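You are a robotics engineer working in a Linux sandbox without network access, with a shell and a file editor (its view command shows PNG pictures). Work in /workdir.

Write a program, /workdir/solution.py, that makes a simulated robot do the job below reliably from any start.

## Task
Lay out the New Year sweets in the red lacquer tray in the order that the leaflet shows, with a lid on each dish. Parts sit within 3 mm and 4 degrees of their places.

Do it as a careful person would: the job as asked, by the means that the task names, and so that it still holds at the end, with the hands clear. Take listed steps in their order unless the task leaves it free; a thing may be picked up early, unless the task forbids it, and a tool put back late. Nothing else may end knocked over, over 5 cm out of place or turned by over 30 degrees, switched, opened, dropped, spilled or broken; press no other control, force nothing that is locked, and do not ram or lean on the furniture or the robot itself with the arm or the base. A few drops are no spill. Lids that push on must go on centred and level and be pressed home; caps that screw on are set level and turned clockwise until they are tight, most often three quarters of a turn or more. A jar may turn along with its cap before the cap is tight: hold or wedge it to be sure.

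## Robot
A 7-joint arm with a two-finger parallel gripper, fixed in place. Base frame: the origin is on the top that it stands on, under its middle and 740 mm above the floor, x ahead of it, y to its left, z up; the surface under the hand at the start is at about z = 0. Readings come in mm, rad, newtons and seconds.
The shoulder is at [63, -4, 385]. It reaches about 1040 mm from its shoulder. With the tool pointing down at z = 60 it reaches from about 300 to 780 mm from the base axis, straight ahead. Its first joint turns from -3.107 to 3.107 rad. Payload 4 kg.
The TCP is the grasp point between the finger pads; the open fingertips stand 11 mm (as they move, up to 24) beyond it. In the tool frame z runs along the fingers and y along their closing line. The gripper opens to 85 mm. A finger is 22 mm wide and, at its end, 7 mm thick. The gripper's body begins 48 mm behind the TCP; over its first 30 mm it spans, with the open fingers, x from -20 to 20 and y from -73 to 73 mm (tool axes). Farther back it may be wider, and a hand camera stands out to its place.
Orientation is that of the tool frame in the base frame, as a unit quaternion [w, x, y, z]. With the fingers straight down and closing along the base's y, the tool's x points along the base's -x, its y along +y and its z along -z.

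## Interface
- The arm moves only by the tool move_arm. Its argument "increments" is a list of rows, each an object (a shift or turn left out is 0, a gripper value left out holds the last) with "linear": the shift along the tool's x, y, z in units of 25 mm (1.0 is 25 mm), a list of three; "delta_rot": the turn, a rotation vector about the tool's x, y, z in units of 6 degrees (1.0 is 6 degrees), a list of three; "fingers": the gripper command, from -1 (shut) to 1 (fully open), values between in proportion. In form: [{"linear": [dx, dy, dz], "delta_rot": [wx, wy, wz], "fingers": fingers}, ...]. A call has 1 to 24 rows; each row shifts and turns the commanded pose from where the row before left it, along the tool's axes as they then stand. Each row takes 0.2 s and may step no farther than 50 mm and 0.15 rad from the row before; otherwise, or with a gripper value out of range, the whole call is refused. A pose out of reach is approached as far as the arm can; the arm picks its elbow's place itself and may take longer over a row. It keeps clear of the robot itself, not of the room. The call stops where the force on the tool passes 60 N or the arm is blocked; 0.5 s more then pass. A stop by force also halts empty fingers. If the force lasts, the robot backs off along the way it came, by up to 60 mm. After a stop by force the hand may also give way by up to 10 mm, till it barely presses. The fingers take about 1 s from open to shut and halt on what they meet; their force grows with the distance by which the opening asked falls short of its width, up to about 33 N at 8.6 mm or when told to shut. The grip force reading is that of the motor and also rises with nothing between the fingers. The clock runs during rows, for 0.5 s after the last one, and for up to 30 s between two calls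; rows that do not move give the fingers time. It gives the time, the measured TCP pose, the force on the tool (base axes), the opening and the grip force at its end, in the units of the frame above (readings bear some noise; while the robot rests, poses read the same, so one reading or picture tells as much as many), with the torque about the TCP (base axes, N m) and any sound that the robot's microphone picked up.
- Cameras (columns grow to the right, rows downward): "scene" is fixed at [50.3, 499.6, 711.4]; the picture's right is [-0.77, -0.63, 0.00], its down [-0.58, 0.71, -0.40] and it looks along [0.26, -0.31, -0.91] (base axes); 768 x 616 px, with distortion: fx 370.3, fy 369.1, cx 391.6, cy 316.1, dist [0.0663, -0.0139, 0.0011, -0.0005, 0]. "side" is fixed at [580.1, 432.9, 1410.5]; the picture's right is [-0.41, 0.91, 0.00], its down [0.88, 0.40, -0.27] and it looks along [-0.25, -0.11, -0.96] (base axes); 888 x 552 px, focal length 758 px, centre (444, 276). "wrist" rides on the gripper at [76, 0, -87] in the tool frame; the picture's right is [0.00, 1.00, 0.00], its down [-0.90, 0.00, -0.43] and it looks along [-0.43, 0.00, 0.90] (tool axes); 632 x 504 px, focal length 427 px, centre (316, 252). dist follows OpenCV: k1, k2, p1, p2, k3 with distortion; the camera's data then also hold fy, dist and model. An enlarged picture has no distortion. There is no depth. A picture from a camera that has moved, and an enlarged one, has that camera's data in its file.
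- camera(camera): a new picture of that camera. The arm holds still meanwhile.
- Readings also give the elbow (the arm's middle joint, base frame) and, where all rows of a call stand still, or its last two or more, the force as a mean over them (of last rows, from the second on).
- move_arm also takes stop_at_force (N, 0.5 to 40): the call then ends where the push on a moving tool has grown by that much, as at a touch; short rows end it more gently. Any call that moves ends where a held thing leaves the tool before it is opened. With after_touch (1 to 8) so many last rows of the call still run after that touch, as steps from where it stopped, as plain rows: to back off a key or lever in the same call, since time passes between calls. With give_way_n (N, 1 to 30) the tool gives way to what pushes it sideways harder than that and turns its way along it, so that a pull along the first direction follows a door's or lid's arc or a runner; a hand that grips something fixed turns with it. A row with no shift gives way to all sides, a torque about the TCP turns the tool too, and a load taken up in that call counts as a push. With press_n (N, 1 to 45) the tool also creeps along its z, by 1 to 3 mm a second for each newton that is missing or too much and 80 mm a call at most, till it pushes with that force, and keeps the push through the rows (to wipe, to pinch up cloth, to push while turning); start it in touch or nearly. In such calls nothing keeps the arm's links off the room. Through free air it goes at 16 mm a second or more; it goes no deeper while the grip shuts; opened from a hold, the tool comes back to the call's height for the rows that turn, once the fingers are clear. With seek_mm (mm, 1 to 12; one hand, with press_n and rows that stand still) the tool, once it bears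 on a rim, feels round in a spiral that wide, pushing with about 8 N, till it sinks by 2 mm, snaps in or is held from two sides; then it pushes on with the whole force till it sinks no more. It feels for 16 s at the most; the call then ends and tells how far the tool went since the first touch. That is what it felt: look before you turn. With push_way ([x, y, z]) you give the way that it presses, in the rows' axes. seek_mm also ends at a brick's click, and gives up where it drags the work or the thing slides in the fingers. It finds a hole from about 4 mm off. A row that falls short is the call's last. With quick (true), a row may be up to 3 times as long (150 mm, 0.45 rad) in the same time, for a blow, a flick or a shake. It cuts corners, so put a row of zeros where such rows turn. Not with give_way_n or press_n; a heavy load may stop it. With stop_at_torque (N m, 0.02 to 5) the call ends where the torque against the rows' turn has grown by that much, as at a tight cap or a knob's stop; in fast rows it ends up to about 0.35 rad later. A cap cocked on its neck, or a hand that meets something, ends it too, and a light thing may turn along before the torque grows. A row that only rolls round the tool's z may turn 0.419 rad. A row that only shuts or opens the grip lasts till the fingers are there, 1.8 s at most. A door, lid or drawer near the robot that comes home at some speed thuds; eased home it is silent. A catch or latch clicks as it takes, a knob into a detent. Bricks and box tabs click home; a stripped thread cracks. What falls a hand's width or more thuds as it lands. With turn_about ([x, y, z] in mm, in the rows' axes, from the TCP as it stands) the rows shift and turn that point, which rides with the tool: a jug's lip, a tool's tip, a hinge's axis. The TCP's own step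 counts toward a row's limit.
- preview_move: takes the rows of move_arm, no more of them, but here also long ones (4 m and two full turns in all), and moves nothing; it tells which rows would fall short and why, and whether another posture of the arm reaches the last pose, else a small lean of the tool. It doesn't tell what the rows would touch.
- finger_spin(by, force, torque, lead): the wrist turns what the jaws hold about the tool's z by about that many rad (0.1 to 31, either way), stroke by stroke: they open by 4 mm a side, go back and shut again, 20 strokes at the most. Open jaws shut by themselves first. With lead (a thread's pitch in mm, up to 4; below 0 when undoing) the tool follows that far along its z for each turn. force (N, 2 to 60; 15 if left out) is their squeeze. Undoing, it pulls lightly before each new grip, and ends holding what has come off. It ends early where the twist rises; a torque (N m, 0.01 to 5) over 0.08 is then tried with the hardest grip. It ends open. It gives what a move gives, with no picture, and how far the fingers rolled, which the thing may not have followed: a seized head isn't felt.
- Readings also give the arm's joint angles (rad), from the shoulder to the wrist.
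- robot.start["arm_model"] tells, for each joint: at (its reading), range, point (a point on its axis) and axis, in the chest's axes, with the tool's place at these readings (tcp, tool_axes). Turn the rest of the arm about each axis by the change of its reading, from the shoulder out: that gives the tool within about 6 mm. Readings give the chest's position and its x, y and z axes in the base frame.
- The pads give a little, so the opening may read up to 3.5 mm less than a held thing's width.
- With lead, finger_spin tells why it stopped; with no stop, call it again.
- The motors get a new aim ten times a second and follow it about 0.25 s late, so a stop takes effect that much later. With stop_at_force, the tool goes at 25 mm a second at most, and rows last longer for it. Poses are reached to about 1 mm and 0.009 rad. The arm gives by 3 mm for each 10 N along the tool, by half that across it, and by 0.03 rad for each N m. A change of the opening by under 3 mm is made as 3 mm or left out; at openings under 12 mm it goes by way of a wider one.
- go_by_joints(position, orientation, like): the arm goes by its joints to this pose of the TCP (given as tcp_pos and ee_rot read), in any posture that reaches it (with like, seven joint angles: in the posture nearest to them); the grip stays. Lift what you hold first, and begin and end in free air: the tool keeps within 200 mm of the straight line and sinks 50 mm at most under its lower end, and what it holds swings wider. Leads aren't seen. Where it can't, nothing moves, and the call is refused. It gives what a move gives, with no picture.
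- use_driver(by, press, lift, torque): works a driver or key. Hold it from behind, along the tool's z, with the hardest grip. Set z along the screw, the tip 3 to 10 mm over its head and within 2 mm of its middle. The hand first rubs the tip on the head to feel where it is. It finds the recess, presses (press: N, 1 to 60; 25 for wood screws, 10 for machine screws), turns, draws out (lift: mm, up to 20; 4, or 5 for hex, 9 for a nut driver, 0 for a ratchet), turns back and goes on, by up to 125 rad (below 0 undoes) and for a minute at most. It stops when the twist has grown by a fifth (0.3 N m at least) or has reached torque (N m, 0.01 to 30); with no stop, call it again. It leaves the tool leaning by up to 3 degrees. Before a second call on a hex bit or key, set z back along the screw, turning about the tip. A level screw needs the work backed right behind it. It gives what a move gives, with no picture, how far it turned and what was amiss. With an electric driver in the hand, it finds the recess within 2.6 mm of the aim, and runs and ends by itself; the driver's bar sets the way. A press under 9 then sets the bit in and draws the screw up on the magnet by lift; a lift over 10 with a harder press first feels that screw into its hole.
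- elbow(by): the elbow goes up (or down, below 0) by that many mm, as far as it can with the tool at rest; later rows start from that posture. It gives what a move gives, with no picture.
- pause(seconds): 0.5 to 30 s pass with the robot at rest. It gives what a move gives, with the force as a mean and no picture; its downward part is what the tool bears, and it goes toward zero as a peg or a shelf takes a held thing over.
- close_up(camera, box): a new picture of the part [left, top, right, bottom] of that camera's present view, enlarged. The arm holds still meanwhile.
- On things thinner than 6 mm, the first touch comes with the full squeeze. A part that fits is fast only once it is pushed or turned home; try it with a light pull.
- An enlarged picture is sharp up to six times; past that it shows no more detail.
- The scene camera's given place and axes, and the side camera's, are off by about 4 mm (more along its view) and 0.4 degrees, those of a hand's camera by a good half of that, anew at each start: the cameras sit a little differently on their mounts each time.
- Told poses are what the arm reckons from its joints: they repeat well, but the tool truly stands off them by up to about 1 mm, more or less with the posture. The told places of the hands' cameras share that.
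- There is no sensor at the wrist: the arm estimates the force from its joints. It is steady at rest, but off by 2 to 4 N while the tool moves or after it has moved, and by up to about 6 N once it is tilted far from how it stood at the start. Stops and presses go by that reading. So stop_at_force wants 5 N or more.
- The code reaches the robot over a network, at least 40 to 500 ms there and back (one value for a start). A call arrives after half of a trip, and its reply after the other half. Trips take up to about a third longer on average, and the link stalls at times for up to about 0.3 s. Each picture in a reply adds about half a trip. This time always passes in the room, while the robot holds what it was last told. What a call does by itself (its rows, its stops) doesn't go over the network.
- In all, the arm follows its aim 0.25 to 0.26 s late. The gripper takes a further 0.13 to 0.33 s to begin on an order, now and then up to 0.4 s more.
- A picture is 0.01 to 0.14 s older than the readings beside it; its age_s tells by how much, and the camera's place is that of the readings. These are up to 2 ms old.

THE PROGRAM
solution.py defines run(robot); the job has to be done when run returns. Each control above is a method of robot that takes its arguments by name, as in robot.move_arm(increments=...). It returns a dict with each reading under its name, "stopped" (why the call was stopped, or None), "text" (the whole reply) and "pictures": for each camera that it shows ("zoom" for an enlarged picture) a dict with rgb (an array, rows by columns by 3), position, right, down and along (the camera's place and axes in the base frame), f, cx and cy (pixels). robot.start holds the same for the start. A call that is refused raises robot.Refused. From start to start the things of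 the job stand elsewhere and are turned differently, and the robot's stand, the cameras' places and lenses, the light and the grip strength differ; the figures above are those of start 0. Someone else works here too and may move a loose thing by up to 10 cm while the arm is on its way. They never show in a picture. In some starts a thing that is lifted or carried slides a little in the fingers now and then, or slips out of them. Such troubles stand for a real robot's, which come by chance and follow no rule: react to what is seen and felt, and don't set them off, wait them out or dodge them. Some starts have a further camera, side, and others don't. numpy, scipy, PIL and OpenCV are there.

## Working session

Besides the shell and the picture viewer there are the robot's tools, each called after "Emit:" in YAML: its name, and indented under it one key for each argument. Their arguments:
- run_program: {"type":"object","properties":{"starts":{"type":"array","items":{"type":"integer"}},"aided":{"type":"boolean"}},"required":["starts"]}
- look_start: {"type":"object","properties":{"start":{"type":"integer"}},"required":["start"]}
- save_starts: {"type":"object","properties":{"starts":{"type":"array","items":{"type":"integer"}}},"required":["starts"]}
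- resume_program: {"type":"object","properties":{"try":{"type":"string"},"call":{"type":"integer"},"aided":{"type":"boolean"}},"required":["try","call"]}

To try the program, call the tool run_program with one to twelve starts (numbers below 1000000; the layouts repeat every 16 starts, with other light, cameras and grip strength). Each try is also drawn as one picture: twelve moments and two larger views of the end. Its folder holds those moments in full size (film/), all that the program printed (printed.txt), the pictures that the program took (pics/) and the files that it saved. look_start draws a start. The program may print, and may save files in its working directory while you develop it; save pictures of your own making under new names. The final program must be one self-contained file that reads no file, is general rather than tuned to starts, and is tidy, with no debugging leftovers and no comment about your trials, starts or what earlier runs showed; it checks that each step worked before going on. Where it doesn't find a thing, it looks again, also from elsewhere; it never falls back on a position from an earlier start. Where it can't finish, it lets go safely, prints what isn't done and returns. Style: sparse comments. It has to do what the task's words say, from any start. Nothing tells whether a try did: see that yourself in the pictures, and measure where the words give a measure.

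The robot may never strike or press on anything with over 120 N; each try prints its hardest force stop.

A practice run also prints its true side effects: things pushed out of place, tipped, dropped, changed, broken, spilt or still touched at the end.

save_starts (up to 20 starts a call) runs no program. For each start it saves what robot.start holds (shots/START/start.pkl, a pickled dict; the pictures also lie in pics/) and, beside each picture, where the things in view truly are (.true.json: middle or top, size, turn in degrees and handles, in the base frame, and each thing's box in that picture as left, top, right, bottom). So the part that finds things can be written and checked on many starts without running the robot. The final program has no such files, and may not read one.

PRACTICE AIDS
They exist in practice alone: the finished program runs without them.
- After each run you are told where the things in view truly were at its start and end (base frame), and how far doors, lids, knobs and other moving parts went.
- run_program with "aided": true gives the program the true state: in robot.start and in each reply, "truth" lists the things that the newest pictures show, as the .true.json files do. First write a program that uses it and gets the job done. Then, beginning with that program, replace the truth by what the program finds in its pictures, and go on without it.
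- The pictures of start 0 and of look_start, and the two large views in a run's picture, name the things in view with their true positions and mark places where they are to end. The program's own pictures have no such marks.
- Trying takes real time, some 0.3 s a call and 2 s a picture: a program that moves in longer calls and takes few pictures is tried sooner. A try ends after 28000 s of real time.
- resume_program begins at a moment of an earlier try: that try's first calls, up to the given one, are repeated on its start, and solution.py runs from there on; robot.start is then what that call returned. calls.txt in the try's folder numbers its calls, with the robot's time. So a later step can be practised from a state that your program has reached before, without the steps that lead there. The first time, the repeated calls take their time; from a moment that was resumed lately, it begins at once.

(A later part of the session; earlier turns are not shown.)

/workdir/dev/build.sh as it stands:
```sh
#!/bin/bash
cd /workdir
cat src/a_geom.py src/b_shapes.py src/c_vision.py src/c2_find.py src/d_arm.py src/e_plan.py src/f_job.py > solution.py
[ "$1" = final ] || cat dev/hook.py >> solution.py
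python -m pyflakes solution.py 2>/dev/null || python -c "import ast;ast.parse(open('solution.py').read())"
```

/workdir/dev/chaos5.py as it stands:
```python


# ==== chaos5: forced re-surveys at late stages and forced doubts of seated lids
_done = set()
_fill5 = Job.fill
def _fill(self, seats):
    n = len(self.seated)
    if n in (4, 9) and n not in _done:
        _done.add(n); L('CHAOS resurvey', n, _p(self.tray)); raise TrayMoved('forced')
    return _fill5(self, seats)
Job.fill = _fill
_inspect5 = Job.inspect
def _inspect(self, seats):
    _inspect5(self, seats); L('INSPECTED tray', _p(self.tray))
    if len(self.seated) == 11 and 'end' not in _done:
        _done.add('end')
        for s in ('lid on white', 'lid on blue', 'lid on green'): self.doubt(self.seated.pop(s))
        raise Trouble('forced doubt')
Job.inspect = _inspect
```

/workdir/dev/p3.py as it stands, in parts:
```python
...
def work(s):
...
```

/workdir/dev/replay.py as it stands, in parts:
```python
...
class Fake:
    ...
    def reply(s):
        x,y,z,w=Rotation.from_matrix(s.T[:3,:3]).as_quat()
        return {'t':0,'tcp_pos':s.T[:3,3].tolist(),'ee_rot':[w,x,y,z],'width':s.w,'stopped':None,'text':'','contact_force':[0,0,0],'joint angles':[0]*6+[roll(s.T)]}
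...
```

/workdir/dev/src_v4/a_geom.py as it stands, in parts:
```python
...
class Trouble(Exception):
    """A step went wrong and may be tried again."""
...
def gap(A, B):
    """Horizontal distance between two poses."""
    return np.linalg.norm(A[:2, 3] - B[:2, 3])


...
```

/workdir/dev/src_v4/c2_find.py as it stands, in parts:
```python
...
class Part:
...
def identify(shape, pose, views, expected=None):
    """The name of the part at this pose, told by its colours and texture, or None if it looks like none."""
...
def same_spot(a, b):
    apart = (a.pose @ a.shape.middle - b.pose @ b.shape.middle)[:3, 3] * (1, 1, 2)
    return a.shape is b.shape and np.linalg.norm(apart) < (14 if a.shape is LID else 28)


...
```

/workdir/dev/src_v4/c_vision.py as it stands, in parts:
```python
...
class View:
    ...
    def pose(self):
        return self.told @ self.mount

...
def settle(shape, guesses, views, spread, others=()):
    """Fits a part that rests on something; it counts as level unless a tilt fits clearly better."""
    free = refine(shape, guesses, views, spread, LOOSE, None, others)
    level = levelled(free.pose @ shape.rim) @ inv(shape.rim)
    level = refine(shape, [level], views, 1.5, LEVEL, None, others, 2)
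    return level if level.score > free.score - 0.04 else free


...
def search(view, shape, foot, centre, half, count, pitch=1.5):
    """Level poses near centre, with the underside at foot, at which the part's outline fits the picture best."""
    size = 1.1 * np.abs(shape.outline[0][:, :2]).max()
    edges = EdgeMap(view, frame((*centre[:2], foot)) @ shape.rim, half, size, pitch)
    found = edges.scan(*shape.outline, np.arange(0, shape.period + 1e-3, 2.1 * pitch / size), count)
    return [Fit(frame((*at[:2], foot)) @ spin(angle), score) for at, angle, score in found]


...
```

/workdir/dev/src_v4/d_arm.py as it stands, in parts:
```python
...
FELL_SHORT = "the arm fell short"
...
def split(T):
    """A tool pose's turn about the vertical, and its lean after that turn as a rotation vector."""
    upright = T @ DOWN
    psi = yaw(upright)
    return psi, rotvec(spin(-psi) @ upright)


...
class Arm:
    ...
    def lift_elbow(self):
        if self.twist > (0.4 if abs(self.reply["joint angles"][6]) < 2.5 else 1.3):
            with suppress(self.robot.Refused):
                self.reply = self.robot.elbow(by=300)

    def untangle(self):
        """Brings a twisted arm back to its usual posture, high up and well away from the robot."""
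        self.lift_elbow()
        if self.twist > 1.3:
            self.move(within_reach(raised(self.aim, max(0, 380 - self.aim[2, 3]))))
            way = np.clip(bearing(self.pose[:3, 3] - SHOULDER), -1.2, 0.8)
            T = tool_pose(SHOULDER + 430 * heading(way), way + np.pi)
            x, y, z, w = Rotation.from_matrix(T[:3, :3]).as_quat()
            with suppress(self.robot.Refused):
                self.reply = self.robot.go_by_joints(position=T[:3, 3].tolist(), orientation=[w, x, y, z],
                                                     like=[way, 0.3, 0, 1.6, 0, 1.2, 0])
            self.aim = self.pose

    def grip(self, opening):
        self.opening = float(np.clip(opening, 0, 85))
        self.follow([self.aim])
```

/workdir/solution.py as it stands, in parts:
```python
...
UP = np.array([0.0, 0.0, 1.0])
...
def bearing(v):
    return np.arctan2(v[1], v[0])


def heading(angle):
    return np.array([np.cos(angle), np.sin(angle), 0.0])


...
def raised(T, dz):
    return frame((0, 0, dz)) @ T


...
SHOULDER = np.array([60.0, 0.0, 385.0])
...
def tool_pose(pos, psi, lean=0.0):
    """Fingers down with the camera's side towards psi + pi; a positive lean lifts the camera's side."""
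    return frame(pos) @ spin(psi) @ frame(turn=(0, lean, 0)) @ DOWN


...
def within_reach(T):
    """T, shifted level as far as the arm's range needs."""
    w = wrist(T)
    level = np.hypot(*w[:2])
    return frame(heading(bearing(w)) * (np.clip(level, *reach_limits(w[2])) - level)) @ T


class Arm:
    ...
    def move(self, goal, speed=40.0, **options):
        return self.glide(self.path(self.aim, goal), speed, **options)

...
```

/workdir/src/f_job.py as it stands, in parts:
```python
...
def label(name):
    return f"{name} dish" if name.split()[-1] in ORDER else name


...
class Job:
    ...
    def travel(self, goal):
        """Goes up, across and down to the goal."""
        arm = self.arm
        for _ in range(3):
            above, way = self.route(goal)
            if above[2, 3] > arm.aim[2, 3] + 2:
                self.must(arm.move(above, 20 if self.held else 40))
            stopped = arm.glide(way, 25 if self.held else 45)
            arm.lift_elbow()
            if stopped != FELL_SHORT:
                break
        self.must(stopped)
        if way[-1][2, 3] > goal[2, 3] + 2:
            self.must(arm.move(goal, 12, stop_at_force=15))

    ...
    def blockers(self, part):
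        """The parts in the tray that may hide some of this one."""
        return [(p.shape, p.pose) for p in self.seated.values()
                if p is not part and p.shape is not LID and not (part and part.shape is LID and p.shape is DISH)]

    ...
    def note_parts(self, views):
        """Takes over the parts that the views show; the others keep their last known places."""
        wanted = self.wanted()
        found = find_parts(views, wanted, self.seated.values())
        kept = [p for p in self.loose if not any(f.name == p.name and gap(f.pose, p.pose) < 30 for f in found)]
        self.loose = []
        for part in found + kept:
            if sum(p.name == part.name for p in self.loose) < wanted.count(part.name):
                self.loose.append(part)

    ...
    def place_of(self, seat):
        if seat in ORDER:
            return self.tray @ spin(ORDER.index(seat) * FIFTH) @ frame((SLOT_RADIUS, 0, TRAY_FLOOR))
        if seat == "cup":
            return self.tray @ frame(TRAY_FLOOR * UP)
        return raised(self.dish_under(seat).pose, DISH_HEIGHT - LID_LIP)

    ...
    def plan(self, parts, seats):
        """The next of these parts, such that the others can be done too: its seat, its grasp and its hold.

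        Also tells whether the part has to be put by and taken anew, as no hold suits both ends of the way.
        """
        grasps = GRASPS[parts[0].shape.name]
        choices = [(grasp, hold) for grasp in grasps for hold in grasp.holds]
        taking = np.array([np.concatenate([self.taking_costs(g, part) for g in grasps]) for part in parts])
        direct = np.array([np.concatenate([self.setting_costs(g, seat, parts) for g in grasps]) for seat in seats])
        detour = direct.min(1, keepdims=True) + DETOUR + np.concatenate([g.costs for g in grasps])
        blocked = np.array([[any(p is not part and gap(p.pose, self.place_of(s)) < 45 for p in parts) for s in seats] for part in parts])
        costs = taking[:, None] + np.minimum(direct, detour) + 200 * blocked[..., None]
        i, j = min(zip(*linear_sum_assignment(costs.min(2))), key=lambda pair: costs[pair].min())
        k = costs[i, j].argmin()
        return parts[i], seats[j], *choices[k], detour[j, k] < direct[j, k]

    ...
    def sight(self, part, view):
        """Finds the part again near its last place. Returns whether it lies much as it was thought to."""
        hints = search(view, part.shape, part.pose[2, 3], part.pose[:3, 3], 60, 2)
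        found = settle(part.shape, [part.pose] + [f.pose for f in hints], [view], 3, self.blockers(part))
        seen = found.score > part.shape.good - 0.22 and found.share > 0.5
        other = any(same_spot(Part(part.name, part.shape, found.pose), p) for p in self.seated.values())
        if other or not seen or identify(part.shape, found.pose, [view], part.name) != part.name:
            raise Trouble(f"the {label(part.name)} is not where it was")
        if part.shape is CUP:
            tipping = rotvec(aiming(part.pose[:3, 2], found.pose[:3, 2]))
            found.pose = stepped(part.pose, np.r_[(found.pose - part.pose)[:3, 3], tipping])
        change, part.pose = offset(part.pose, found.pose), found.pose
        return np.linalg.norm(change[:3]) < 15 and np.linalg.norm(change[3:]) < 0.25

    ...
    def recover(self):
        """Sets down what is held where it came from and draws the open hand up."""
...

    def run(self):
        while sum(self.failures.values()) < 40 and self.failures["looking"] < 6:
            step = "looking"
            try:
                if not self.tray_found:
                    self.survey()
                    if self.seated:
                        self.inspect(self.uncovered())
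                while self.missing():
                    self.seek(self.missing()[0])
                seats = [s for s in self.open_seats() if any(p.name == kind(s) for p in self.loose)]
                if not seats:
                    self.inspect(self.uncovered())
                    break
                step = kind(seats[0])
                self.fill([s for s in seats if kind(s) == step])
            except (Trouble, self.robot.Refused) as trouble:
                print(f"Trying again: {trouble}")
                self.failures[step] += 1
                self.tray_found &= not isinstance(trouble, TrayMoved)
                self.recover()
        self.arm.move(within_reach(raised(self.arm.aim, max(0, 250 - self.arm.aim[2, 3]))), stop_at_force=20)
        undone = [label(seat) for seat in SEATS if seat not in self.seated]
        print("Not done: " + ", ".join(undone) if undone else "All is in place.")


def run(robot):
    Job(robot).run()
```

```bash
cd /workdir; for s in 311 230 63; do echo == $s; grep -E "^(SURVEY|CHAOS|INSPECTED)" runs/026_start$s/log.txt | cut -c1-80; done; echo; sed -n '/TROUBLE forced doubt/,$p' runs/026_start311/log.txt | grep -v "^    true" | sed -n '1,/TROUBLE stopped/p' | grep -E -B7 "TROUBLE stopped|^PLAN|^SEEK" | cut -c1-200 | tail -40
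```

```text
== 311
SURVEY tray [315.02 192.02  -0.   176.24   0.  ] mount [ 1.24 -1.31 -0.83  0.07 
CHAOS resurvey 4 [315.26 191.92  -0.82 176.28   0.  ]
SURVEY tray [315.69 190.33  -0.01 175.7    0.  ] mount [ 1.24 -1.31 -0.83  0.07 
INSPECTED tray [315.2  192.19   0.07 176.36   0.  ]
CHAOS resurvey 9 [315.26 191.55  -0.37 176.24   0.  ]
SURVEY tray [314.81 189.77  -0.   177.31   0.  ] mount [ 1.24 -1.31 -0.83  0.07 
INSPECTED tray [315.2  192.22  -0.24 177.31   0.  ]
INSPECTED tray [315.35 191.84  -0.25 177.31   0.  ]
INSPECTED tray [315.1  192.14  -0.3  177.31   0.  ]
== 230
SURVEY tray [358.73 -48.64   0.   109.78   0.  ] mount [ 0.92 -1.92 -0.78  0.06 
CHAOS resurvey 4 [358.68 -48.63  -0.1  109.78   0.  ]
SURVEY tray [358.39 -48.46   0.01 109.57   0.  ] mount [ 0.92 -1.92 -0.78  0.06 
INSPECTED tray [358.54 -48.58  -0.01 109.68   0.  ]
CHAOS resurvey 9 [358.65 -48.54  -0.13 110.01   0.  ]
SURVEY tray [358.53 -48.46  -0.   110.16   0.  ] mount [ 0.92 -1.92 -0.78  0.06 
INSPECTED tray [358.79 -48.9    0.06 110.16   0.  ]
INSPECTED tray [358.43 -48.68   0.1  110.16   0.  ]
INSPECTED tray [358.53 -48.68   0.11 110.16   0.  ]
== 63
SURVEY tray [ 238.56  217.93    0.   -163.92    0.  ] mount [ 2.73 -1.75 -0.33  
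CHAOS resurvey 4 [ 238.64  217.99   -0.02 -163.86    0.  ]
SURVEY tray [ 237.67  218.61    0.01 -163.76    0.  ] mount [ 2.73 -1.75 -0.33  
INSPECTED tray [ 238.35  218.11   -0.5  -163.98    0.  ]
CHAOS resurvey 9 [ 238.88  218.02   -0.45 -164.35    0.  ]
SURVEY tray [ 234.63  216.6     0.   -163.53    0.  ] mount [ 2.73 -1.75 -0.33  
INSPECTED tray [ 238.34  217.9     0.08 -163.53    0.  ]
INSPECTED tray [ 238.92  218.23    0.09 -163.53    0.  ]
INSPECTED tray [ 238.65  218.02    0.09 -163.53    0.  ]

TROUBLE forced doubt
    mv n1 t887 [292.3 204.3 164.3] miss [-0.5  0.1 -0.4] [ 0.1 -0.  -0.2] F [-2.  1.  2.] w 85.2 q [-0.1  0.1  1.8] 
    mv n1 t888 [292.3 204.3 164.3] miss [-0.1  0.  -0.1] [ 0.  -0.  -0.1] F [-1.  1.  2.] w 85.2 q [-0.1  0.1  1.8] 
    mv n4 t890 [292.2 204.7 184.2] miss [-0.1  0.4 -0.1] [ 0.1 -0.1 -0.1] F [ 0. -0. -0.] w 85.2 q [-0.1  0.1  1.8] 
    mv n6 t892 [292.5 204.3 224.7] miss [ 0.3 -0.3  0.5] [ 0.1 -0.1 -0. ] F [ 0.  2. -1.] w 85.2 q [-0.1  0.1  1.9] 
FALLEN lid [363.87 151.86   0.  ] [300.11 253.11  40.2  105.37   1.1 ] pics 123
SEEK lid [363.87 151.86  38.66 -39.2    0.  ] gone {} pics 123 cpu 1133
    lid [300.11 253.11  40.2  105.37   1.1 ] err [1.01 0.3  1.7  0.37 1.1 ]
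FALLEN lid [363.87 151.86   0.  ] [252.55 197.39  39.43 176.73   0.69] pics 126
SEEK lid [363.87 151.86  38.66 -39.2    0.  ] gone {} pics 126 cpu 1186
    lid [300.11 253.11  40.2  105.37   1.1 ] err [1.01 0.3  1.7  0.37 1.1 ]
    lid [252.55 197.39  39.43 176.73   0.69] err [ 0.42  0.43  0.92 -0.27  0.69]
FALLEN lid [363.87 151.86   0.  ] [363.89 151.5   38.68 -39.58   0.15] pics 129
SEEK lid [363.87 151.86  38.66 -39.2    0.  ] gone {} pics 129 cpu 1251
    lid [300.11 253.11  40.2  105.37   1.1 ] err [1.01 0.3  1.7  0.37 1.1 ]
    lid [252.55 197.39  39.43 176.73   0.69] err [ 0.42  0.43  0.92 -0.27  0.69]
    lid [363.89 151.5   38.68 -39.58   0.15] err [-0.08  0.5   0.18  0.42  0.15]
PLAN lid [300.11 253.11  40.2  105.37   1.1 ] -> lid on blue grasp 0  lean 0.1 tilt 0.12 margins 111 109 roll -2.0 -2.0 crowd [4.] [2.1]
    mv n7 t1019 [277.7 291.3 166.2] miss [-0.2 -0.  -0.5] [0. 0. 0.] F [-1.  0.  3.] w 30.4 q [ 0.2  0.  -2. ] 
  fit pic129 lid [252.08 197.74  36.32 176.85   0.  ] score 0.98 share 1.00 d [-48.  -55.4  -3.9] [ 0.5  1.  71.5] err [ 0.08  0.74 -2.18 -0.15  0.  ]
PLAN lid [363.89 151.5   38.68 -39.58   0.15] -> lid on green grasp 0  lean 0.0 tilt 0.0 margins 89 89 roll 2.0 2.0 crowd [3.9] [1.8]
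--
    mv n2 t1062 [362.2 150.7  80.2] miss [-1.1 -0.3  0.1] [ 0.   0.1 -0.3] F [-1. -1. -0.] w 13.9 q [-0.1  0.5  1.5] 
    mv n7 t1064 [363.4 151.7  71.4] miss [0.1 0.7 2.8] [-0.1  0.1  0.1] F [-1.  1.  1.] w 13.9 q [-0.1  0.5  1.5] stopped in row 7: the force on the tool changed by as much as was asked; the commanded
    mv n1 t1066 [363.4 151.6  71.3] miss [ 0.  -0.1 -0.1] [ 0.  0. -0.] F [-1.  1.  0.] w 24.5 q [-0.1  0.5  1.5] 
    mv n5 t1067 [363.9 151.4 100.6] miss [ 0.5 -0.2 -0. ] [-0. -0.  0.] F [-3.  1. -0.] w 24.0 q [-0.2  0.5  1.5] 
    mv n3 t1069 [386.6 132.6 166.2] miss [-0.3 -0.2  0.5] [-0.  0.  0.] F [-2. -0.  0.] w 24.5 q [-0.4  0.4  1.7] 
  fit pic135 lid [363.57 150.72  38.61 -38.73   0.  ] score 0.77 share 1.00 d [ 0.1  0.1 -0. ] [-0.   0.   0.4] err [ 0.57 -0.28  0.11 -0.73  0.  ]
SET lid on green [0.06 0.15 0.   0.43 0.  ] t 1068.8 cpu 1317
PLAN lid [252.08 197.74  36.32 176.85   0.  ] -> lid on blue grasp 0  lean -0.05 tilt 0.05 margins 41 97 roll -0.3 -1.6 crowd [44.8] [2.7]
--
    mv n13 t1093 [275. 278. 126.] miss [0.3 0.  0. ] [-0.   0.2  0.1] F [-1.  1. -2.] w 13.9 q [ 0.5 -0.8 -0.9] 
  fit pic139 lid [274.84 278.62  90.76 104.75   0.  ] score 0.91 share 0.69 d [0. 0. 0.] [0. 0. 0.] err [ 0.86  0.63 -0.74 -0.25  0.  ]
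  fit pic139 dish [299.64 253.47   9.76 104.65   0.  ] score 0.70 share 0.87 d [0.1 0.4 0. ] [-0.  -0.   0.1] err [ 0.64  0.47 -0.24 -0.35  0.  ]
    mv n4 t1098 [299.7 253.3 126.5] miss [-0.1  0.2  0.5] [0.1 0.1 0. ] F [-2.  1.  0.] w 13.9 q [ 0.3 -0.6 -1. ] 
    mv n4 t1100 [299.  253.   98.3] miss [-0.8 -0.1 -0.7] [ 0.4 -0.1  0.1] F [-2.  1. -0.] w 13.9 q [ 0.2 -0.7 -0.9] 
  fit pic140 lid [299.08 254.05  63.26 104.73   0.18] score 0.95 share 0.69 d [0. 0. 0.] [ 0. -0.  0.] err [ 1.07  1.   -1.24 -0.27  0.18]
    mv n3 t1102 [300.1 252.9  95.4] miss [ 0.4 -0.2  8.4] [ 0.4 -0.1  0. ] F [ 0. -0.  2.] w 13.9 q [ 0.2 -0.7 -0.9] stopped in row 3: the force on the tool changed by as much as was asked; the comman
TROUBLE stopped in row 3: the force on the tool changed by as much as was asked; the commanded pose now lies on the row's line, as far along as the tool got
```

```bash
cd /workdir && sed -n '/TROUBLE forced doubt/,$p' runs/026_start63/log.txt | grep -v -E "^    (true|mv)" | cut -c1-170 | head -48
```

```text
TROUBLE forced doubt
FALLEN lid [298.54 197.97   0.  ] [203.78 271.93  37.58 124.     0.78] pics 120
SEEK lid [298.54 197.97  39.37 -19.78   0.  ] gone {} pics 120 cpu 1030
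    lid [203.78 271.93  37.58 124.     0.78] err [-0.31  1.05 -0.92 -0.    0.78]
FALLEN lid [298.54 197.97   0.  ] [ 177.53  202.03   37.68 -164.63    0.41] pics 123
SEEK lid [298.54 197.97  39.37 -19.78   0.  ] gone {} pics 123 cpu 1082
    lid [203.78 271.93  37.58 124.     0.78] err [-0.31  1.05 -0.92 -0.    0.78]
    lid [ 177.53  202.03   37.68 -164.63    0.41] err [ 0.45  1.04 -0.82  0.37  0.41]
FALLEN lid [298.54 197.97   0.  ] [299.51 196.89  37.58 -20.76   0.38] pics 126
SEEK lid [298.54 197.97  39.37 -19.78   0.  ] gone {} pics 126 cpu 1131
    lid [203.78 271.93  37.58 124.     0.78] err [-0.31  1.05 -0.92 -0.    0.78]
    lid [ 177.53  202.03   37.68 -164.63    0.41] err [ 0.45  1.04 -0.82  0.37  0.41]
    lid [299.51 196.89  37.58 -20.76   0.38] err [ 0.45 -0.14 -0.92  0.24  0.38]
PLAN lid [203.78 271.93  37.58 124.     0.78] -> lid on blue grasp 0  lean 0.2 tilt 0.21 margins 81 78 roll -2.0 -2.0 crowd [9.] [1.]
  fit pic126 lid [203.52 271.66  37.51 124.15   0.  ] score 0.77 share 1.00 d [-0.3 -0.3 -0.1] [0.6 0.5 0.2] err [-0.48  0.66 -0.99  0.15  0.  ]
  fit pic127 lid [203.33 271.72  38.28 124.09   0.  ] score 0.84 share 1.00 d [-0.2  0.1  0.8] [-0.  -0.  -0.1] err [-0.67  0.72 -0.22  0.09  0.  ]
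  fit pic128 lid [203.55 271.81  68.44 123.77   0.  ] score 0.90 share 0.68 d [-0.  -0.3 -0.5] [-0.1 -0.  -0.7] err [-0.44  0.81 -0.06 -0.23  0.  ]
  fit pic129 lid [169.68 301.68  91.11 123.74   0.  ] score 0.89 share 0.68 d [ 0.  0. -0.] [-0. -0. -0.] err [-0.32  0.68 -0.39 -0.26  0.  ]
  fit pic129 dish [203.72 271.08  10.29 123.94   0.  ] score 1.00 share 0.83 d [-1.4 -0.  -0. ] [-0.  -0.   0.1] err [-0.28  0.08  0.29 -0.06  0.  ]
  fit pic130 lid [203.73 271.55  63.74 123.72   0.05] score 0.91 share 0.68 d [-0. -0. -0.] [-0. -0. -0.] err [-0.24  0.57  0.24 -0.28  0.05]
  fit pic131 lid [204.13 271.52  39.27 123.98   0.  ] score 0.72 share 1.00 d [ 0.4  0.4 -0. ] [-0. -0.  0.] err [-0.87  0.52  0.77 -0.02  0.  ]
SET lid on blue [ 0.13 -0.58  0.    0.04  0.  ] t 936.9 cpu 1188
PLAN lid [299.51 196.89  37.58 -20.76   0.38] -> lid on green grasp 0  lean 0.2 tilt 0.2 margins 95 98 roll 2.3 2.3 crowd [9.2] [0.9]
  fit pic132 lid [238.27 155.69  38.88 -92.08   0.  ] score 0.83 share 0.75 d [-61.2 -41.2   1.3] [  0.1   0.4 -71.3] err [ 0.27  0.69  0.38 -0.08  0.  ]
TROUBLE the lid is not where it was
FALLEN lid [299.51 196.89   0.  ] [299.5  197.14  37.82 -20.79   0.29] pics 136
SEEK lid [299.51 196.89  37.58 -20.76   0.38] gone {} pics 136 cpu 1247
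    lid [ 177.53  202.03   37.68 -164.63    0.41] err [ 0.45  1.04 -0.82  0.37  0.41]
    lid [299.5  197.14  37.82 -20.79   0.29] err [ 0.44  0.15 -0.68  0.21  0.29]
PLAN lid [299.5  197.14  37.82 -20.79   0.29] -> lid on green grasp 0  lean -0.2 tilt 0.2 margins 81 84 roll -1.1 -1.1 crowd [9.1] [0.9]
  fit pic136 lid [237.32 155.48  37.95 -92.13   1.05] score 0.89 share 1.00 d [-62.2 -41.7   0.1] [  0.8  -0.7 -71.3] err [-0.89  0.49 -0.55 -0.13  1.05]
TROUBLE the lid is not where it was
FALLEN lid [299.5  197.14   0.  ] [299.53 196.89  37.88 -20.81   0.13] pics 140
SEEK lid [299.5  197.14  37.82 -20.79   0.29] gone {} pics 140 cpu 1304
    lid [ 177.53  202.03   37.68 -164.63    0.41] err [ 0.45  1.04 -0.82  0.37  0.41]
    lid [299.53 196.89  37.88 -20.81   0.13] err [ 0.51 -0.1  -0.62  0.19  0.13]
PLAN lid [299.53 196.89  37.88 -20.81   0.13] -> lid on green grasp 0  lean -0.2 tilt 0.2 margins 96 98 roll -0.9 -0.9 crowd [9.1] [0.9]
  fit pic140 lid [298.9  197.06  38.4  -20.51   0.  ] score 0.84 share 1.00 d [-0.6  0.2  0.5] [0.  0.1 0.3] err [-0.1   0.06 -0.1   0.49  0.  ]
  fit pic141 lid [298.81 197.06  38.19 -20.62   0.  ] score 0.87 share 1.00 d [-0.1 -0.  -0.2] [-0.   0.  -0.1] err [-0.19  0.06 -0.31  0.38  0.  ]
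  fit pic142 lid [298.94 197.08  68.31 -20.41   0.42] score 0.90 share 0.72 d [-0.3 -0.1 -0.2] [-0.1 -0.1 -0.1] err [-0.12  0.15 -0.19  0.59  0.42]
  fit pic143 lid [273.18 207.93  95.99 -19.43   0.  ] score 0.93 share 0.72 d [-0.  0.  0.] [ 0. -0.  0.] err [-0.8   0.94 -0.51  0.57  0.  ]
  fit pic143 dish [298.2  197.64  10.32 -19.99   0.  ] score 0.96 share 1.00 d [-0.6 -0.8 -0. ] [-0.  -0.  -0.5] err [-0.8   0.64  0.32  0.01  0.  ]
  fit pic144 lid [298.81 198.28  64.16 -19.93   0.  ] score 0.93 share 0.72 d [ 0. -0. -0.] [-0. -0. -0.] err [-0.18  0.28 -0.34  0.07  0.  ]
  fit pic145 lid [299.28 197.88  39.2  -20.07   0.  ] score 0.79 share 1.00 d [ 1.1  0.2 -0.1] [-0.   0.  -0.1] err [ 0.28 -0.12  0.7  -0.07  0.  ]
SET lid on green [ 0.99  0.6   0.   -0.09  0.  ] t 1085.5 cpu 1365
PLAN lid [ 177.53  202.03   37.68 -164.63    0.41] -> lid on white grasp 0  lean -0.2 tilt 0.19 margins 33 34 roll -0.6 -0.6 crowd [9.2] [1.7]
  fit pic146 lid [ 176.57  201.29   36.94 -164.7     0.  ] score 0.90 share 0.99 d [-1.  -0.7 -0.7] [ 0.   0.4 -0.1] err [-0.43  0.29 -1.56  0.3   0.  ]
  fit pic147 lid [ 177.    201.34   38.12 -164.6     0.  ] score 0.90 share 0.99 d [0.4 0.  1.2] [ 0.  -0.   0.1] err [ 0.    0.34 -0.38  0.4   0.  ]
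```

```bash
cd /workdir && python - <<'EOF'
s=open('src/f_job.py').read()
def rep(a,b):
    global s
    assert s.count(a)==1,(s.count(a),a)
    s=s.replace(a,b)
rep(s[s.index('        hints = search(view, part.shape, part.pose[2, 3]'):s.index('            raise Trouble(f"the {label(part.name)} is not where it was")')],'''        def another(pose):
            return any(same_spot(Part(part.name, part.shape, pose), p) for p in self.parts if p is not part)

        hints = [f.pose for f in search(view, part.shape, part.pose[2, 3], part.pose[:3, 3], 60, 4) if not another(f.pose)]
        found = settle(part.shape, [part.pose] + hints[:2], [view], 3, self.blockers(part))
        seen = found.score > part.shape.good - 0.22 and found.share > 0.5
        if another(found.pose) or not seen or identify(part.shape, found.pose, [view], part.name) != part.name:
''')
rep('''        blocked = np.array([[any(p is not part and gap(p.pose, self.place_of(s)) < 45 for p in parts) for s in seats] for part in parts])
        costs = taking[:, None] + np.minimum(direct, detour) + 200 * blocked[..., None]
''','''        lying_on = np.array([[gap(part.pose, self.place_of(seat)) < 45 for seat in seats] for part in parts])
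        blocked = lying_on.sum(0) > lying_on
        costs = taking[:, None] + np.minimum(direct, detour) + 200 * blocked[..., None]
''')
open('src/f_job.py','w').write(s)
EOF
sed -n '/def sight/,/def close_in/p' src/f_job.py; grep -n -A4 "def same_spot" src/c2_find.py; dev/build.sh final; python dev/names.py
```

```text
    def sight(self, part, view):
        """Finds the part again near its last place. Returns whether it lies much as it was thought to."""
        def another(pose):
            return any(same_spot(Part(part.name, part.shape, pose), p) for p in self.parts if p is not part)

        hints = [f.pose for f in search(view, part.shape, part.pose[2, 3], part.pose[:3, 3], 60, 4) if not another(f.pose)]
        found = settle(part.shape, [part.pose] + hints[:2], [view], 3, self.blockers(part))
        seen = found.score > part.shape.good - 0.22 and found.share > 0.5
        if another(found.pose) or not seen or identify(part.shape, found.pose, [view], part.name) != part.name:
            raise Trouble(f"the {label(part.name)} is not where it was")
        if part.shape is CUP:
            tipping = rotvec(aiming(part.pose[:3, 2], found.pose[:3, 2]))
            found.pose = stepped(part.pose, np.r_[(found.pose - part.pose)[:3, 3], tipping])
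        change, part.pose = offset(part.pose, found.pose), found.pose
        return np.linalg.norm(change[:3]) < 15 and np.linalg.norm(change[3:]) < 0.25

    def close_in(self, part, grasp, hold):
55:def same_spot(a, b):
56-    apart = (a.pose @ a.shape.middle - b.pose @ b.shape.middle)[:3, 3] * (1, 1, 2)
57-    return a.shape is b.shape and np.linalg.norm(apart) < (14 if a.shape is LID else 28)
58-
59-
unused ['_', '__init__', '__post_init__']
undefined []
attrs? []
long [] lines 1568
```

```bash
cd /workdir && python - <<'EOF'
s=open('src/f_job.py').read()
def rep(a,b):
    global s
    assert s.count(a)==1,(s.count(a),a)
    s=s.replace(a,b)
rep('any(f.name == p.name and gap(f.pose, p.pose) < 30','any(f.shape is p.shape and gap(f.pose, p.pose) < 30')
rep('''    def run(self):
        while sum(''','''    def work(self):
        while sum(''')
rep('''                self.recover()
        self.arm.move(within_reach(raised(self.arm.aim, max(0, 250''','''                self.recover()

    def run(self):
        self.work()
        if self.gone:
            # What was nowhere to be seen may have lain under another part.
            self.gone.clear()
            self.work()
        self.arm.move(within_reach(raised(self.arm.aim, max(0, 250''')
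open('src/f_job.py','w').write(s)
EOF
dev/build.sh final; python dev/names.py; dev/build.sh; sed -i 's/if n in (4, 9) and/if n in () and/' dev/chaos5.py; cat dev/chaos5.py >> solution.py
```

```text
unused ['_', '__init__', '__post_init__']
undefined []
attrs? []
long [] lines 1575
```

Emit:
run_program:
  starts: [311,63]
  aided: true

```text
start 311: the program ran to its end; ended at 995 s after 476 calls; force stops 0; side effects: none; picture: runs/027_start311/film.png
truly, at the start (base frame, mm): red lacquer tray middle [315.0, 192.0, 10.0], turned -94.0 degrees; white sweet dish middle [250.0, 641.0, 23.0], turned 55.0 degrees; clear petal lid middle [358.0, -5.0, 20.0], turned 168.0 degrees; orange sweet dish middle [409.0, 608.0, 25.0], turned 105.0 degrees; clear petal lid middle [389.0, -112.0, 20.0], turned -90.0 degrees; green sweet dish middle [255.0, 500.0, 25.0], turned -90.0 degrees; clear petal lid middle [389.0, -200.0, 20.0], turned -90.0 degrees; yellow sweet dish middle [389.0, 412.0, 25.0], turned -90.0 degrees; clear petal lid middle [248.0, 16.0, 20.0], turned 98.0 degrees; blue sweet dish middle [389.0, 500.0, 25.0], turned -90.0 degrees; clear petal lid middle [243.0, -158.0, 20.0], turned 147.0 degrees; gold lotus seed cup middle [284.0, 408.0, 39.0], turned -94.0 degrees; sweet dish board middle [322.0, 500.0, 4.0], turned -90.0 degrees
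truly, at the end (base frame, mm): red lacquer tray middle [315.0, 192.0, 10.0], turned -94.0 degrees; white sweet dish middle [252.0, 197.0, 27.0], turned 177.0 degrees; clear petal lid middle [252.0, 197.0, 50.0], turned 177.0 degrees; orange sweet dish middle [291.0, 133.0, 27.0], turned -112.0 degrees; clear petal lid middle [369.0, 225.0, 50.0], turned 32.0 degrees; green sweet dish middle [363.0, 152.0, 27.0], turned -40.0 degrees; clear petal lid middle [300.0, 253.0, 50.0], turned 104.0 degrees; yellow sweet dish middle [368.0, 225.0, 27.0], turned 32.0 degrees; clear petal lid middle [364.0, 152.0, 50.0], turned -40.0 degrees; blue sweet dish middle [300.0, 252.0, 27.0], turned 104.0 degrees; clear petal lid middle [291.0, 133.0, 50.0], turned -111.0 degrees; gold lotus seed cup middle [315.0, 193.0, 41.0], turned -113.0 degrees; sweet tray leaflet middle [561.0, 342.0, 133.0], turned -91.0 degrees; sweet dish board middle [322.0, 500.0, 4.0], turned -90.0 degrees; dish lid board middle [322.0, -112.0, 4.0], turned -90.0 degrees
Trying again: the arm fell short
Trying again: forced doubt
All is in place.

start 63: the program ran to its end; ended at 916 s after 484 calls; force stops 0; side effects: none; picture: runs/027_start63/film.png
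truly, at the start (base frame, mm): red lacquer tray middle [238.0, 218.0, 10.0], turned -2.0 degrees; white sweet dish middle [171.0, 603.0, 25.0], turned -128.0 degrees; clear petal lid middle [383.0, 24.0, 20.0], turned 60.0 degrees; orange sweet dish middle [341.0, 612.0, 25.0], turned -123.0 degrees; clear petal lid middle [310.0, -93.0, 20.0], turned -96.0 degrees; green sweet dish middle [236.0, 474.0, 25.0], turned 176.0 degrees; clear petal lid middle [285.0, -184.0, 20.0], turned 90.0 degrees; yellow sweet dish middle [379.0, 404.0, 25.0], turned -3.0 degrees; clear petal lid middle [194.0, -4.0, 20.0], turned -91.0 degrees; blue sweet dish middle [348.0, 505.0, 25.0], turned -91.0 degrees; clear petal lid middle [192.0, -92.0, 20.0], turned -91.0 degrees; gold lotus seed cup middle [143.0, 424.0, 37.0], turned -170.0 degrees; sweet dish board middle [281.0, 507.0, 4.0], turned -91.0 degrees; sweet tray leaflet middle [525.0, 370.0, 133.0], turned -90.0 degrees
truly, at the end (base frame, mm): red lacquer tray middle [238.0, 218.0, 10.0], turned -2.0 degrees; white sweet dish middle [178.0, 201.0, 27.0], turned -164.0 degrees; clear petal lid middle [179.0, 202.0, 50.0], turned -164.0 degrees; orange sweet dish middle [237.0, 155.0, 27.0], turned -92.0 degrees; clear petal lid middle [299.0, 197.0, 50.0], turned -20.0 degrees; green sweet dish middle [298.0, 197.0, 27.0], turned -21.0 degrees; clear petal lid middle [205.0, 271.0, 50.0], turned 124.0 degrees; yellow sweet dish middle [277.0, 268.0, 27.0], turned 52.0 degrees; clear petal lid middle [237.0, 156.0, 50.0], turned -92.0 degrees; blue sweet dish middle [204.0, 271.0, 27.0], turned 124.0 degrees; clear petal lid middle [278.0, 269.0, 50.0], turned 52.0 degrees; gold lotus seed cup middle [239.0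, 218.0, 41.0], turned 146.0 degrees; sweet tray leaflet middle [525.0, 370.0, 133.0], turned -90.0 degrees; sweet dish board middle [281.0, 507.0, 4.0], turned -91.0 degrees; dish lid board middle [259.0, -93.0, 4.0], turned -91.0 degrees
Trying again: the blue dish slipped out of the fingers
Trying again: forced doubt
All is in place.
```

```bash
cd /workdir && grep -B12 -A6 "TROUBLE the arm fell" runs/027_start311/log.txt | cut -c1-170; for s in 311 63; do sed -n '/TROUBLE forced doubt/,$p' runs/027_start$s/log.txt | grep -E "^(PLAN|SET|TROUBLE)" | cut -c1-90; done
```

```text
    mv n7 t612 [366.9 142.2  73.7] miss [0.1 0.  4. ] [ 0.3  0.1 -0.1] F [-1.  0.  2.] w 13.6 q [ 0.2  2.  -0.2] stopped in row 7: the force on the tool changed by as muc
    mv n1 t613 [366.9 142.2  73.7] miss [0. 0. 0.] [-0.5  0.3  0.1] F [-0.  1.  1.] w 24.0 q [ 0.2  2.  -0.2] 
    mv n5 t615 [366.9 142.  102.8] miss [ 0.  -0.2 -0.2] [-0.4  0.1 -0. ] F [-1.  0.  2.] w 24.0 q [ 0.2  2.1 -0.3] 
    mv n3 t617 [388.8  81.4 149. ] miss [-0.4  0.1  0.5] [-0.1  0.1 -0. ] F [0. 0. 2.] w 24.0 q [ 0.4  2.3 -0.4] 
  fit pic81 lid [363.73 151.84  37.99 -39.93   0.  ] score 0.70 share 1.00 d [ 0.7 -0.2 -0. ] [-0.  0.  0.] err [ 0.73  0.84 -0.51  0.07  0.  ]
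SET lid on green [0.7  0.29 0.   0.03 0.  ] t 616.6 cpu 819
    mv n7 t622 [397.5  80.9 380.9] miss [-0.3  0.3  0.9] [-0.3 -0.1 -0. ] F [-1.  1.  1.] w 24.0 q [ 0.4  2.7 -0.9] 
    mv n8 t625 [292.5 203.7 163.3] miss [-0.4  0.1 -0.7] [ 0.1 -0.1  0.2] F [1. 0. 1.] w 85.2 q [ 0.3  2.8 -0.9] 
    mv n16 t630 [335.7 207.8 163.8] miss [-0.   1.1 -0.2] [ 0.2  0.1 -0. ] F [ 1. -0. -0.] w 85.2 q [ 0.9  2.3 -2.3] 
    mv n16 t638 [325.  175.  163.7] miss [ 4.3  8.5 -0.3] [ 0.4 -0.3 27.2] F [3. 1. 2.] w 85.2 q [ 2.1  1.9 -3.1] the arm fell short
    mv n5 t640 [324.3 173.9 163.6] miss [ 3.6  7.4 -0.4] [ 0.4 -0.2 26.6] F [1. 2. 2.] w 85.2 q [ 2.1  1.9 -3.1] the arm fell short
    mv n5 t643 [323.3 169.9 163.2] miss [ 2.6  3.4 -0.8] [ 0.3 -0.2 25.6] F [2. 0. 1.] w 85.2 q [ 2.1  1.9 -3.1] the arm fell short
TROUBLE the arm fell short
    mv n1 t645 [323.4 170.  163.2] miss [0.1 0.1 0. ] [0. 0. 0.] F [2. 0. 1.] w 85.2 q [ 2.1  1.9 -3.1] 
    mv n1 t646 [323.4 170.  163.2] miss [0. 0. 0.] [0. 0. 0.] F [2. 0. 1.] w 85.2 q [ 2.1  1.9 -3.1] 
    mv n4 t648 [323.4 170.1 183.9] miss [0.1 0.2 0.7] [ 0. -0. -0.] F [ 0. -1. -0.] w 85.2 q [ 2.1  1.9 -3.1] 
    mv n6 t650 [323.1 169.6 223.8] miss [-0.3 -0.5  0. ] [ 0. -0. -0.] F [0. 0. 2.] w 85.2 q [ 2.2  2.  -3.1] 
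    mv n6 t653 [330.1 172.8 240. ] miss [ -60.4  -40.  -140. ] [0.5 0.  0. ] F [0. 1. 2.] w 85.2 q [ 2.2  2.  -3.1] the arm fell short
    mv n15 t669 [320.7 165.6 165. ] miss [-0.  -0.9  1. ] [ 0.1  0.2 -0.2] F [0. 0. 1.] w 85.2 q [ 0.3 -0.3 -1.6] 
TROUBLE forced doubt
PLAN lid [300.95 252.53  39.05 104.33   0.36] -> lid on blue grasp 0  lean 0.0 tilt 0.01 m
SET lid on blue [ 0.64 -0.06  0.   -0.13  0.  ] t 862.3 cpu 1117
PLAN lid [363.92 151.68  38.62 -40.26   0.56] -> lid on green grasp 0  lean 0.0 tilt 0.01 
SET lid on green [ 0.51  0.62  0.   -0.1   0.  ] t 909.3 cpu 1171
PLAN lid [252.36 197.24  38.4  176.26   0.64] -> lid on white grasp 0  lean 0.0 tilt 0.01 
SET lid on white [-0.21 -0.29  0.    0.17  0.  ] t 955.6 cpu 1227
TROUBLE forced doubt
PLAN lid [298.39 197.42  37.41 -20.36   0.49] -> lid on green grasp 0  lean 0.2 tilt 0.21 
SET lid on green [ 0.17  0.33  0.   -0.17  0.  ] t 798.7 cpu 1053
PLAN lid [204.81 271.27  37.04 124.     0.15] -> lid on blue grasp 0  lean 0.25 tilt 0.25 
SET lid on blue [ 0.08 -0.71  0.   -0.04  0.  ] t 845.2 cpu 1112
PLAN lid [ 178.52  202.01   36.97 -163.69    0.49] -> lid on white grasp 0  lean -0.25 til
SET lid on white [-1.22  0.15  0.   -0.12  0.  ] t 881.9 cpu 1159
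```

```bash
cd /workdir && awk '$2>585 && $2<672' runs/027_start311/calls.txt | grep -v camera | awk '{printf "%s@%s:%s %s| ", $1,$2,$4,$5}'; echo; awk '/^PLAN/{b=""} {b=b"\n"$0} /SET lid on green/{print b; exit}' runs/027_start311/log.txt | grep -v "  fit" | sed -E 's/miss.*w ([0-9.]+) q/w \1 q/' | cut -c1-170; for f in runs/0{18,21,22,25,26,27}_*/log.txt; do python - $f <<'EOF'
import sys,re,numpy as np
Q=np.array([m[1].split() for l in open(sys.argv[1]) if (m:=re.search(r' q \[(.*?)\]',l))],float)
if abs(Q[:,:2]).max()>1.25: print(sys.argv[1],abs(Q).max(0),(abs(Q[:,:2]).max(1)>1.3).sum())
EOF
done
```

```text
316@585.7:move_arm | 317@587.5:move_arm | 319@589.6:move_arm | 320@595.3:move_arm | 321@597.1:move_arm | 322@599.4:elbow | 324@602.9:move_arm | 325@605.0:move_arm | 327@607.1:move_arm | 328@608.4:move_arm | 329@609.6:move_arm | 330@611.9:move_arm | 331@613.3:move_arm | 332@615.1:move_arm | 333@616.6:move_arm | 335@619.5:elbow | 336@621.7:move_arm | 337@624.7:move_arm | 338@625.8:elbow | 340@630.5:move_arm | 341@632.9:elbow | 343@637.7:move_arm | 344@638.8:elbow | 345@640.0:move_arm | 346@641.1:elbow | 347@642.8:move_arm | 348@643.9:elbow | 349@644.9:move_arm | 350@646.0:move_arm | 351@647.7:move_arm | 352@650.2:move_arm | 353@651.4:elbow | 354@652.6:move_arm | 355@665.3:go_by_joints | 356@669.3:move_arm | 

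PLAN lid [247.94  14.23   7.28  97.85   1.25] -> lid on green grasp 0  lean 0.4 tilt 0.41 margins 28 100 roll -2.5 1.8 crowd [0.] [1.5]
    mv n7 t573 [273.8  84.5 118.3] w 30.4 q [ 0.5 -0.2 -2.4] 
    mv n7 t580 [251.2  24.   70. ] w 30.4 q [ 0.3  0.  -2.5] 
    mv n2 t582 [252.2  24.8  63.5] w 30.4 q [ 0.3  0.  -2.5] 
    mv n7 t584 [252.5  24.7  43.6] w 30.4 q [ 0.3 -0.  -2.5] 
    mv n1 t586 [252.5  24.7  43.7] w 13.6 q [ 0.3 -0.  -2.5] 
    mv n5 t588 [252.3  24.9  73.6] w 13.6 q [ 0.3  0.  -2.5] 
    mv n3 t590 [252.4  25.   94.9] w 13.6 q [ 0.4  0.  -2.4] 
    mv n29 t597 [386.7  90.8 126.8] w 13.6 q [ 1.  2. -0.] 
    mv n5 t603 [366.2 142.  126.5] w 13.6 q [ 0.3  2.1 -0.4] 
    mv n4 t605 [366.5 141.8  99.8] w 13.6 q [ 0.2  2.  -0.3] 
    mv n3 t607 [367.4 143.   88.1] w 13.6 q [ 0.2  2.  -0.2] 
    mv n2 t608 [366.7 142.3  84.3] w 13.6 q [ 0.2  2.  -0.2] 
    mv n2 t610 [367.1 141.7  81.2] w 13.6 q [ 0.2  2.  -0.2] 
    mv n7 t612 [366.9 142.2  73.7] w 13.6 q [ 0.2  2.  -0.2] stopped in row 7: the force on the tool changed by as much as was asked; the commanded pos
    mv n1 t613 [366.9 142.2  73.7] w 24.0 q [ 0.2  2.  -0.2] 
    mv n5 t615 [366.9 142.  102.8] w 24.0 q [ 0.2  2.1 -0.3] 
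    mv n3 t617 [388.8  81.4 149. ] w 24.0 q [ 0.4  2.3 -0.4] 
SET lid on green [0.7  0.29 0.   0.03 0.  ] t 616.6 cpu 819
runs/018_start103/log.txt [1.8 1.  2.6] 49
runs/018_start96/log.txt [1.  1.7 2.1] 5
runs/018_start98/log.txt [0.9 2.7 2.4] 11
runs/021_start218/log.txt [1.1 1.5 2.4] 5
runs/021_start230/log.txt [1.3 1.3 2.4] 0
runs/022_start58/log.txt [0.9 1.4 2.4] 2
runs/025_start311/log.txt [1.3 1.1 2.4] 0
runs/026_start63/log.txt [1.3 1.1 2.7] 0
runs/027_start311/log.txt [2.2 2.8 3.1] 21
runs/027_start63/log.txt [0.9 1.3 2.5] 0
```

```bash
cd /workdir && dev/build.sh final && cat >> solution.py <<'EOF'


def run(robot):
    arm = Arm(robot); arm.opening = 24
    print(np.round(arm.reply["joint angles"], 2), arm.reply["tcp_pos"], arm.reply["elbow"])
    way0 = np.clip(bearing(arm.pose[:3, 3] - SHOULDER), -1.2, 0.8)
    for radius, dway, dz in ((430, 0, 0), (500, 0, 0), (430, 0, 80), (430, -0.5, 0), (430, 0.5, 0), (550, 0, 0)):
        way = way0 + dway
        T = tool_pose(SHOULDER + radius * heading(way) + dz * UP, way + np.pi)
        x, y, z, w = Rotation.from_matrix(T[:3, :3]).as_quat()
        try:
            r = robot.go_by_joints(position=T[:3, 3].tolist(), orientation=[w, x, y, z], like=[way, 0.3, 0, 1.6, 0, 1.2, 0])
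            print("ok", radius, dway, dz, np.round(r["joint angles"], 2), r["t"]); break
        except robot.Refused as e:
            print("refused", radius, dway, dz, str(e)[:300])
EOF
```

```text
(no output)
```

Emit:
resume_program:
  try: "027_start311"
  call: 336

```text
start 311: the program ran to its end; ended at 632 s after 1 calls; force stops 0; side effects: none; picture: runs/028_start311/film.png
truly, at the start (base frame, mm): red lacquer tray middle [315.0, 192.0, 10.0], turned -94.0 degrees; white sweet dish middle [250.0, 641.0, 23.0], turned 55.0 degrees; clear petal lid middle [358.0, -5.0, 20.0], turned 168.0 degrees; orange sweet dish middle [409.0, 608.0, 25.0], turned 105.0 degrees; clear petal lid middle [389.0, -112.0, 20.0], turned -90.0 degrees; green sweet dish middle [255.0, 500.0, 25.0], turned -90.0 degrees; clear petal lid middle [389.0, -200.0, 20.0], turned -90.0 degrees; yellow sweet dish middle [389.0, 412.0, 25.0], turned -90.0 degrees; clear petal lid middle [248.0, 16.0, 20.0], turned 98.0 degrees; blue sweet dish middle [389.0, 500.0, 25.0], turned -90.0 degrees; clear petal lid middle [243.0, -158.0, 20.0], turned 147.0 degrees; gold lotus seed cup middle [284.0, 408.0, 39.0], turned -94.0 degrees; sweet dish board middle [322.0, 500.0, 4.0], turned -90.0 degrees
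truly, at the end (base frame, mm): red lacquer tray middle [315.0, 192.0, 10.0], turned -94.0 degrees; white sweet dish middle [252.0, 196.0, 27.0], turned 176.0 degrees; clear petal lid middle [252.0, 197.0, 50.0], turned 177.0 degrees; orange sweet dish middle [291.0, 133.0, 27.0], turned -112.0 degrees; clear petal lid middle [369.0, 225.0, 50.0], turned 32.0 degrees; green sweet dish middle [363.0, 152.0, 27.0], turned -40.0 degrees; clear petal lid middle [300.0, 252.0, 50.0], turned 104.0 degrees; yellow sweet dish middle [368.0, 225.0, 27.0], turned 32.0 degrees; clear petal lid middle [363.0, 151.0, 50.0], turned -40.0 degrees; blue sweet dish middle [299.0, 253.0, 27.0], turned 104.0 degrees; clear petal lid middle [291.0, 133.0, 50.0], turned -111.0 degrees; gold lotus seed cup middle [315.0, 193.0, 41.0], turned -113.0 degrees; sweet tray leaflet middle [561.0, 342.0, 133.0], turned -91.0 degrees
[ 0.2   0.23  0.36  1.78  2.71 -1.38 -0.94] [397.2, 80.6, 380.7] [157.0, 14.0, 794.0]
ok 430 0 0 [ 0.23  0.31  0.    1.55 -0.    1.28  0.01] 632.2
```

```bash
cd /workdir && python - <<'EOF'
s=open('src/d_arm.py').read()
old=s[s.index('    def untangle(self):'):s.index('    def grip(self')]
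new='''    def untangle(self):
        """Brings a twisted arm back to its usual posture, high up and well away from the robot."""
        self.lift_elbow()
        if self.twist <= 1.3:
            return
        self.move(within_reach(raised(self.aim, max(0, 380 - self.aim[2, 3]))))
        here = np.clip(bearing(self.pose[:3, 3] - SHOULDER), -1.2, 0.8)
        for way, radius, rise in product((here, here - 0.3), (430, 510), (0, 50)):
            T = tool_pose(SHOULDER + radius * heading(way) + rise * UP, way + np.pi)
            x, y, z, w = Rotation.from_matrix(T[:3, :3]).as_quat()
            with suppress(self.robot.Refused):
                self.reply = self.robot.go_by_joints(position=T[:3, 3].tolist(), orientation=[w, x, y, z],
                                                     like=[way, 0.3, 0, 1.6, 0, 1.2, 0])
            if self.twist <= 1.3:
                break
        self.aim = self.pose

'''
open('src/d_arm.py','w').write(s.replace(old,new))
s=open('src/f_job.py').read()
old='''            if stopped != FELL_SHORT:
                break
'''
assert s.count(old)==1
s=s.replace(old,old+'''            if not self.held:
                arm.untangle()
''')
open('src/f_job.py','w').write(s)
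EOF
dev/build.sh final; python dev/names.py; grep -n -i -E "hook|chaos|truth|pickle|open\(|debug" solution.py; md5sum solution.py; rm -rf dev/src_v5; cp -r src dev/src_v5
```

```text
unused ['_', '__init__', '__post_init__']
undefined []
attrs? []
long [] lines 1581
2ee21277793d2bb06f2cbcb20654520d  solution.py
```

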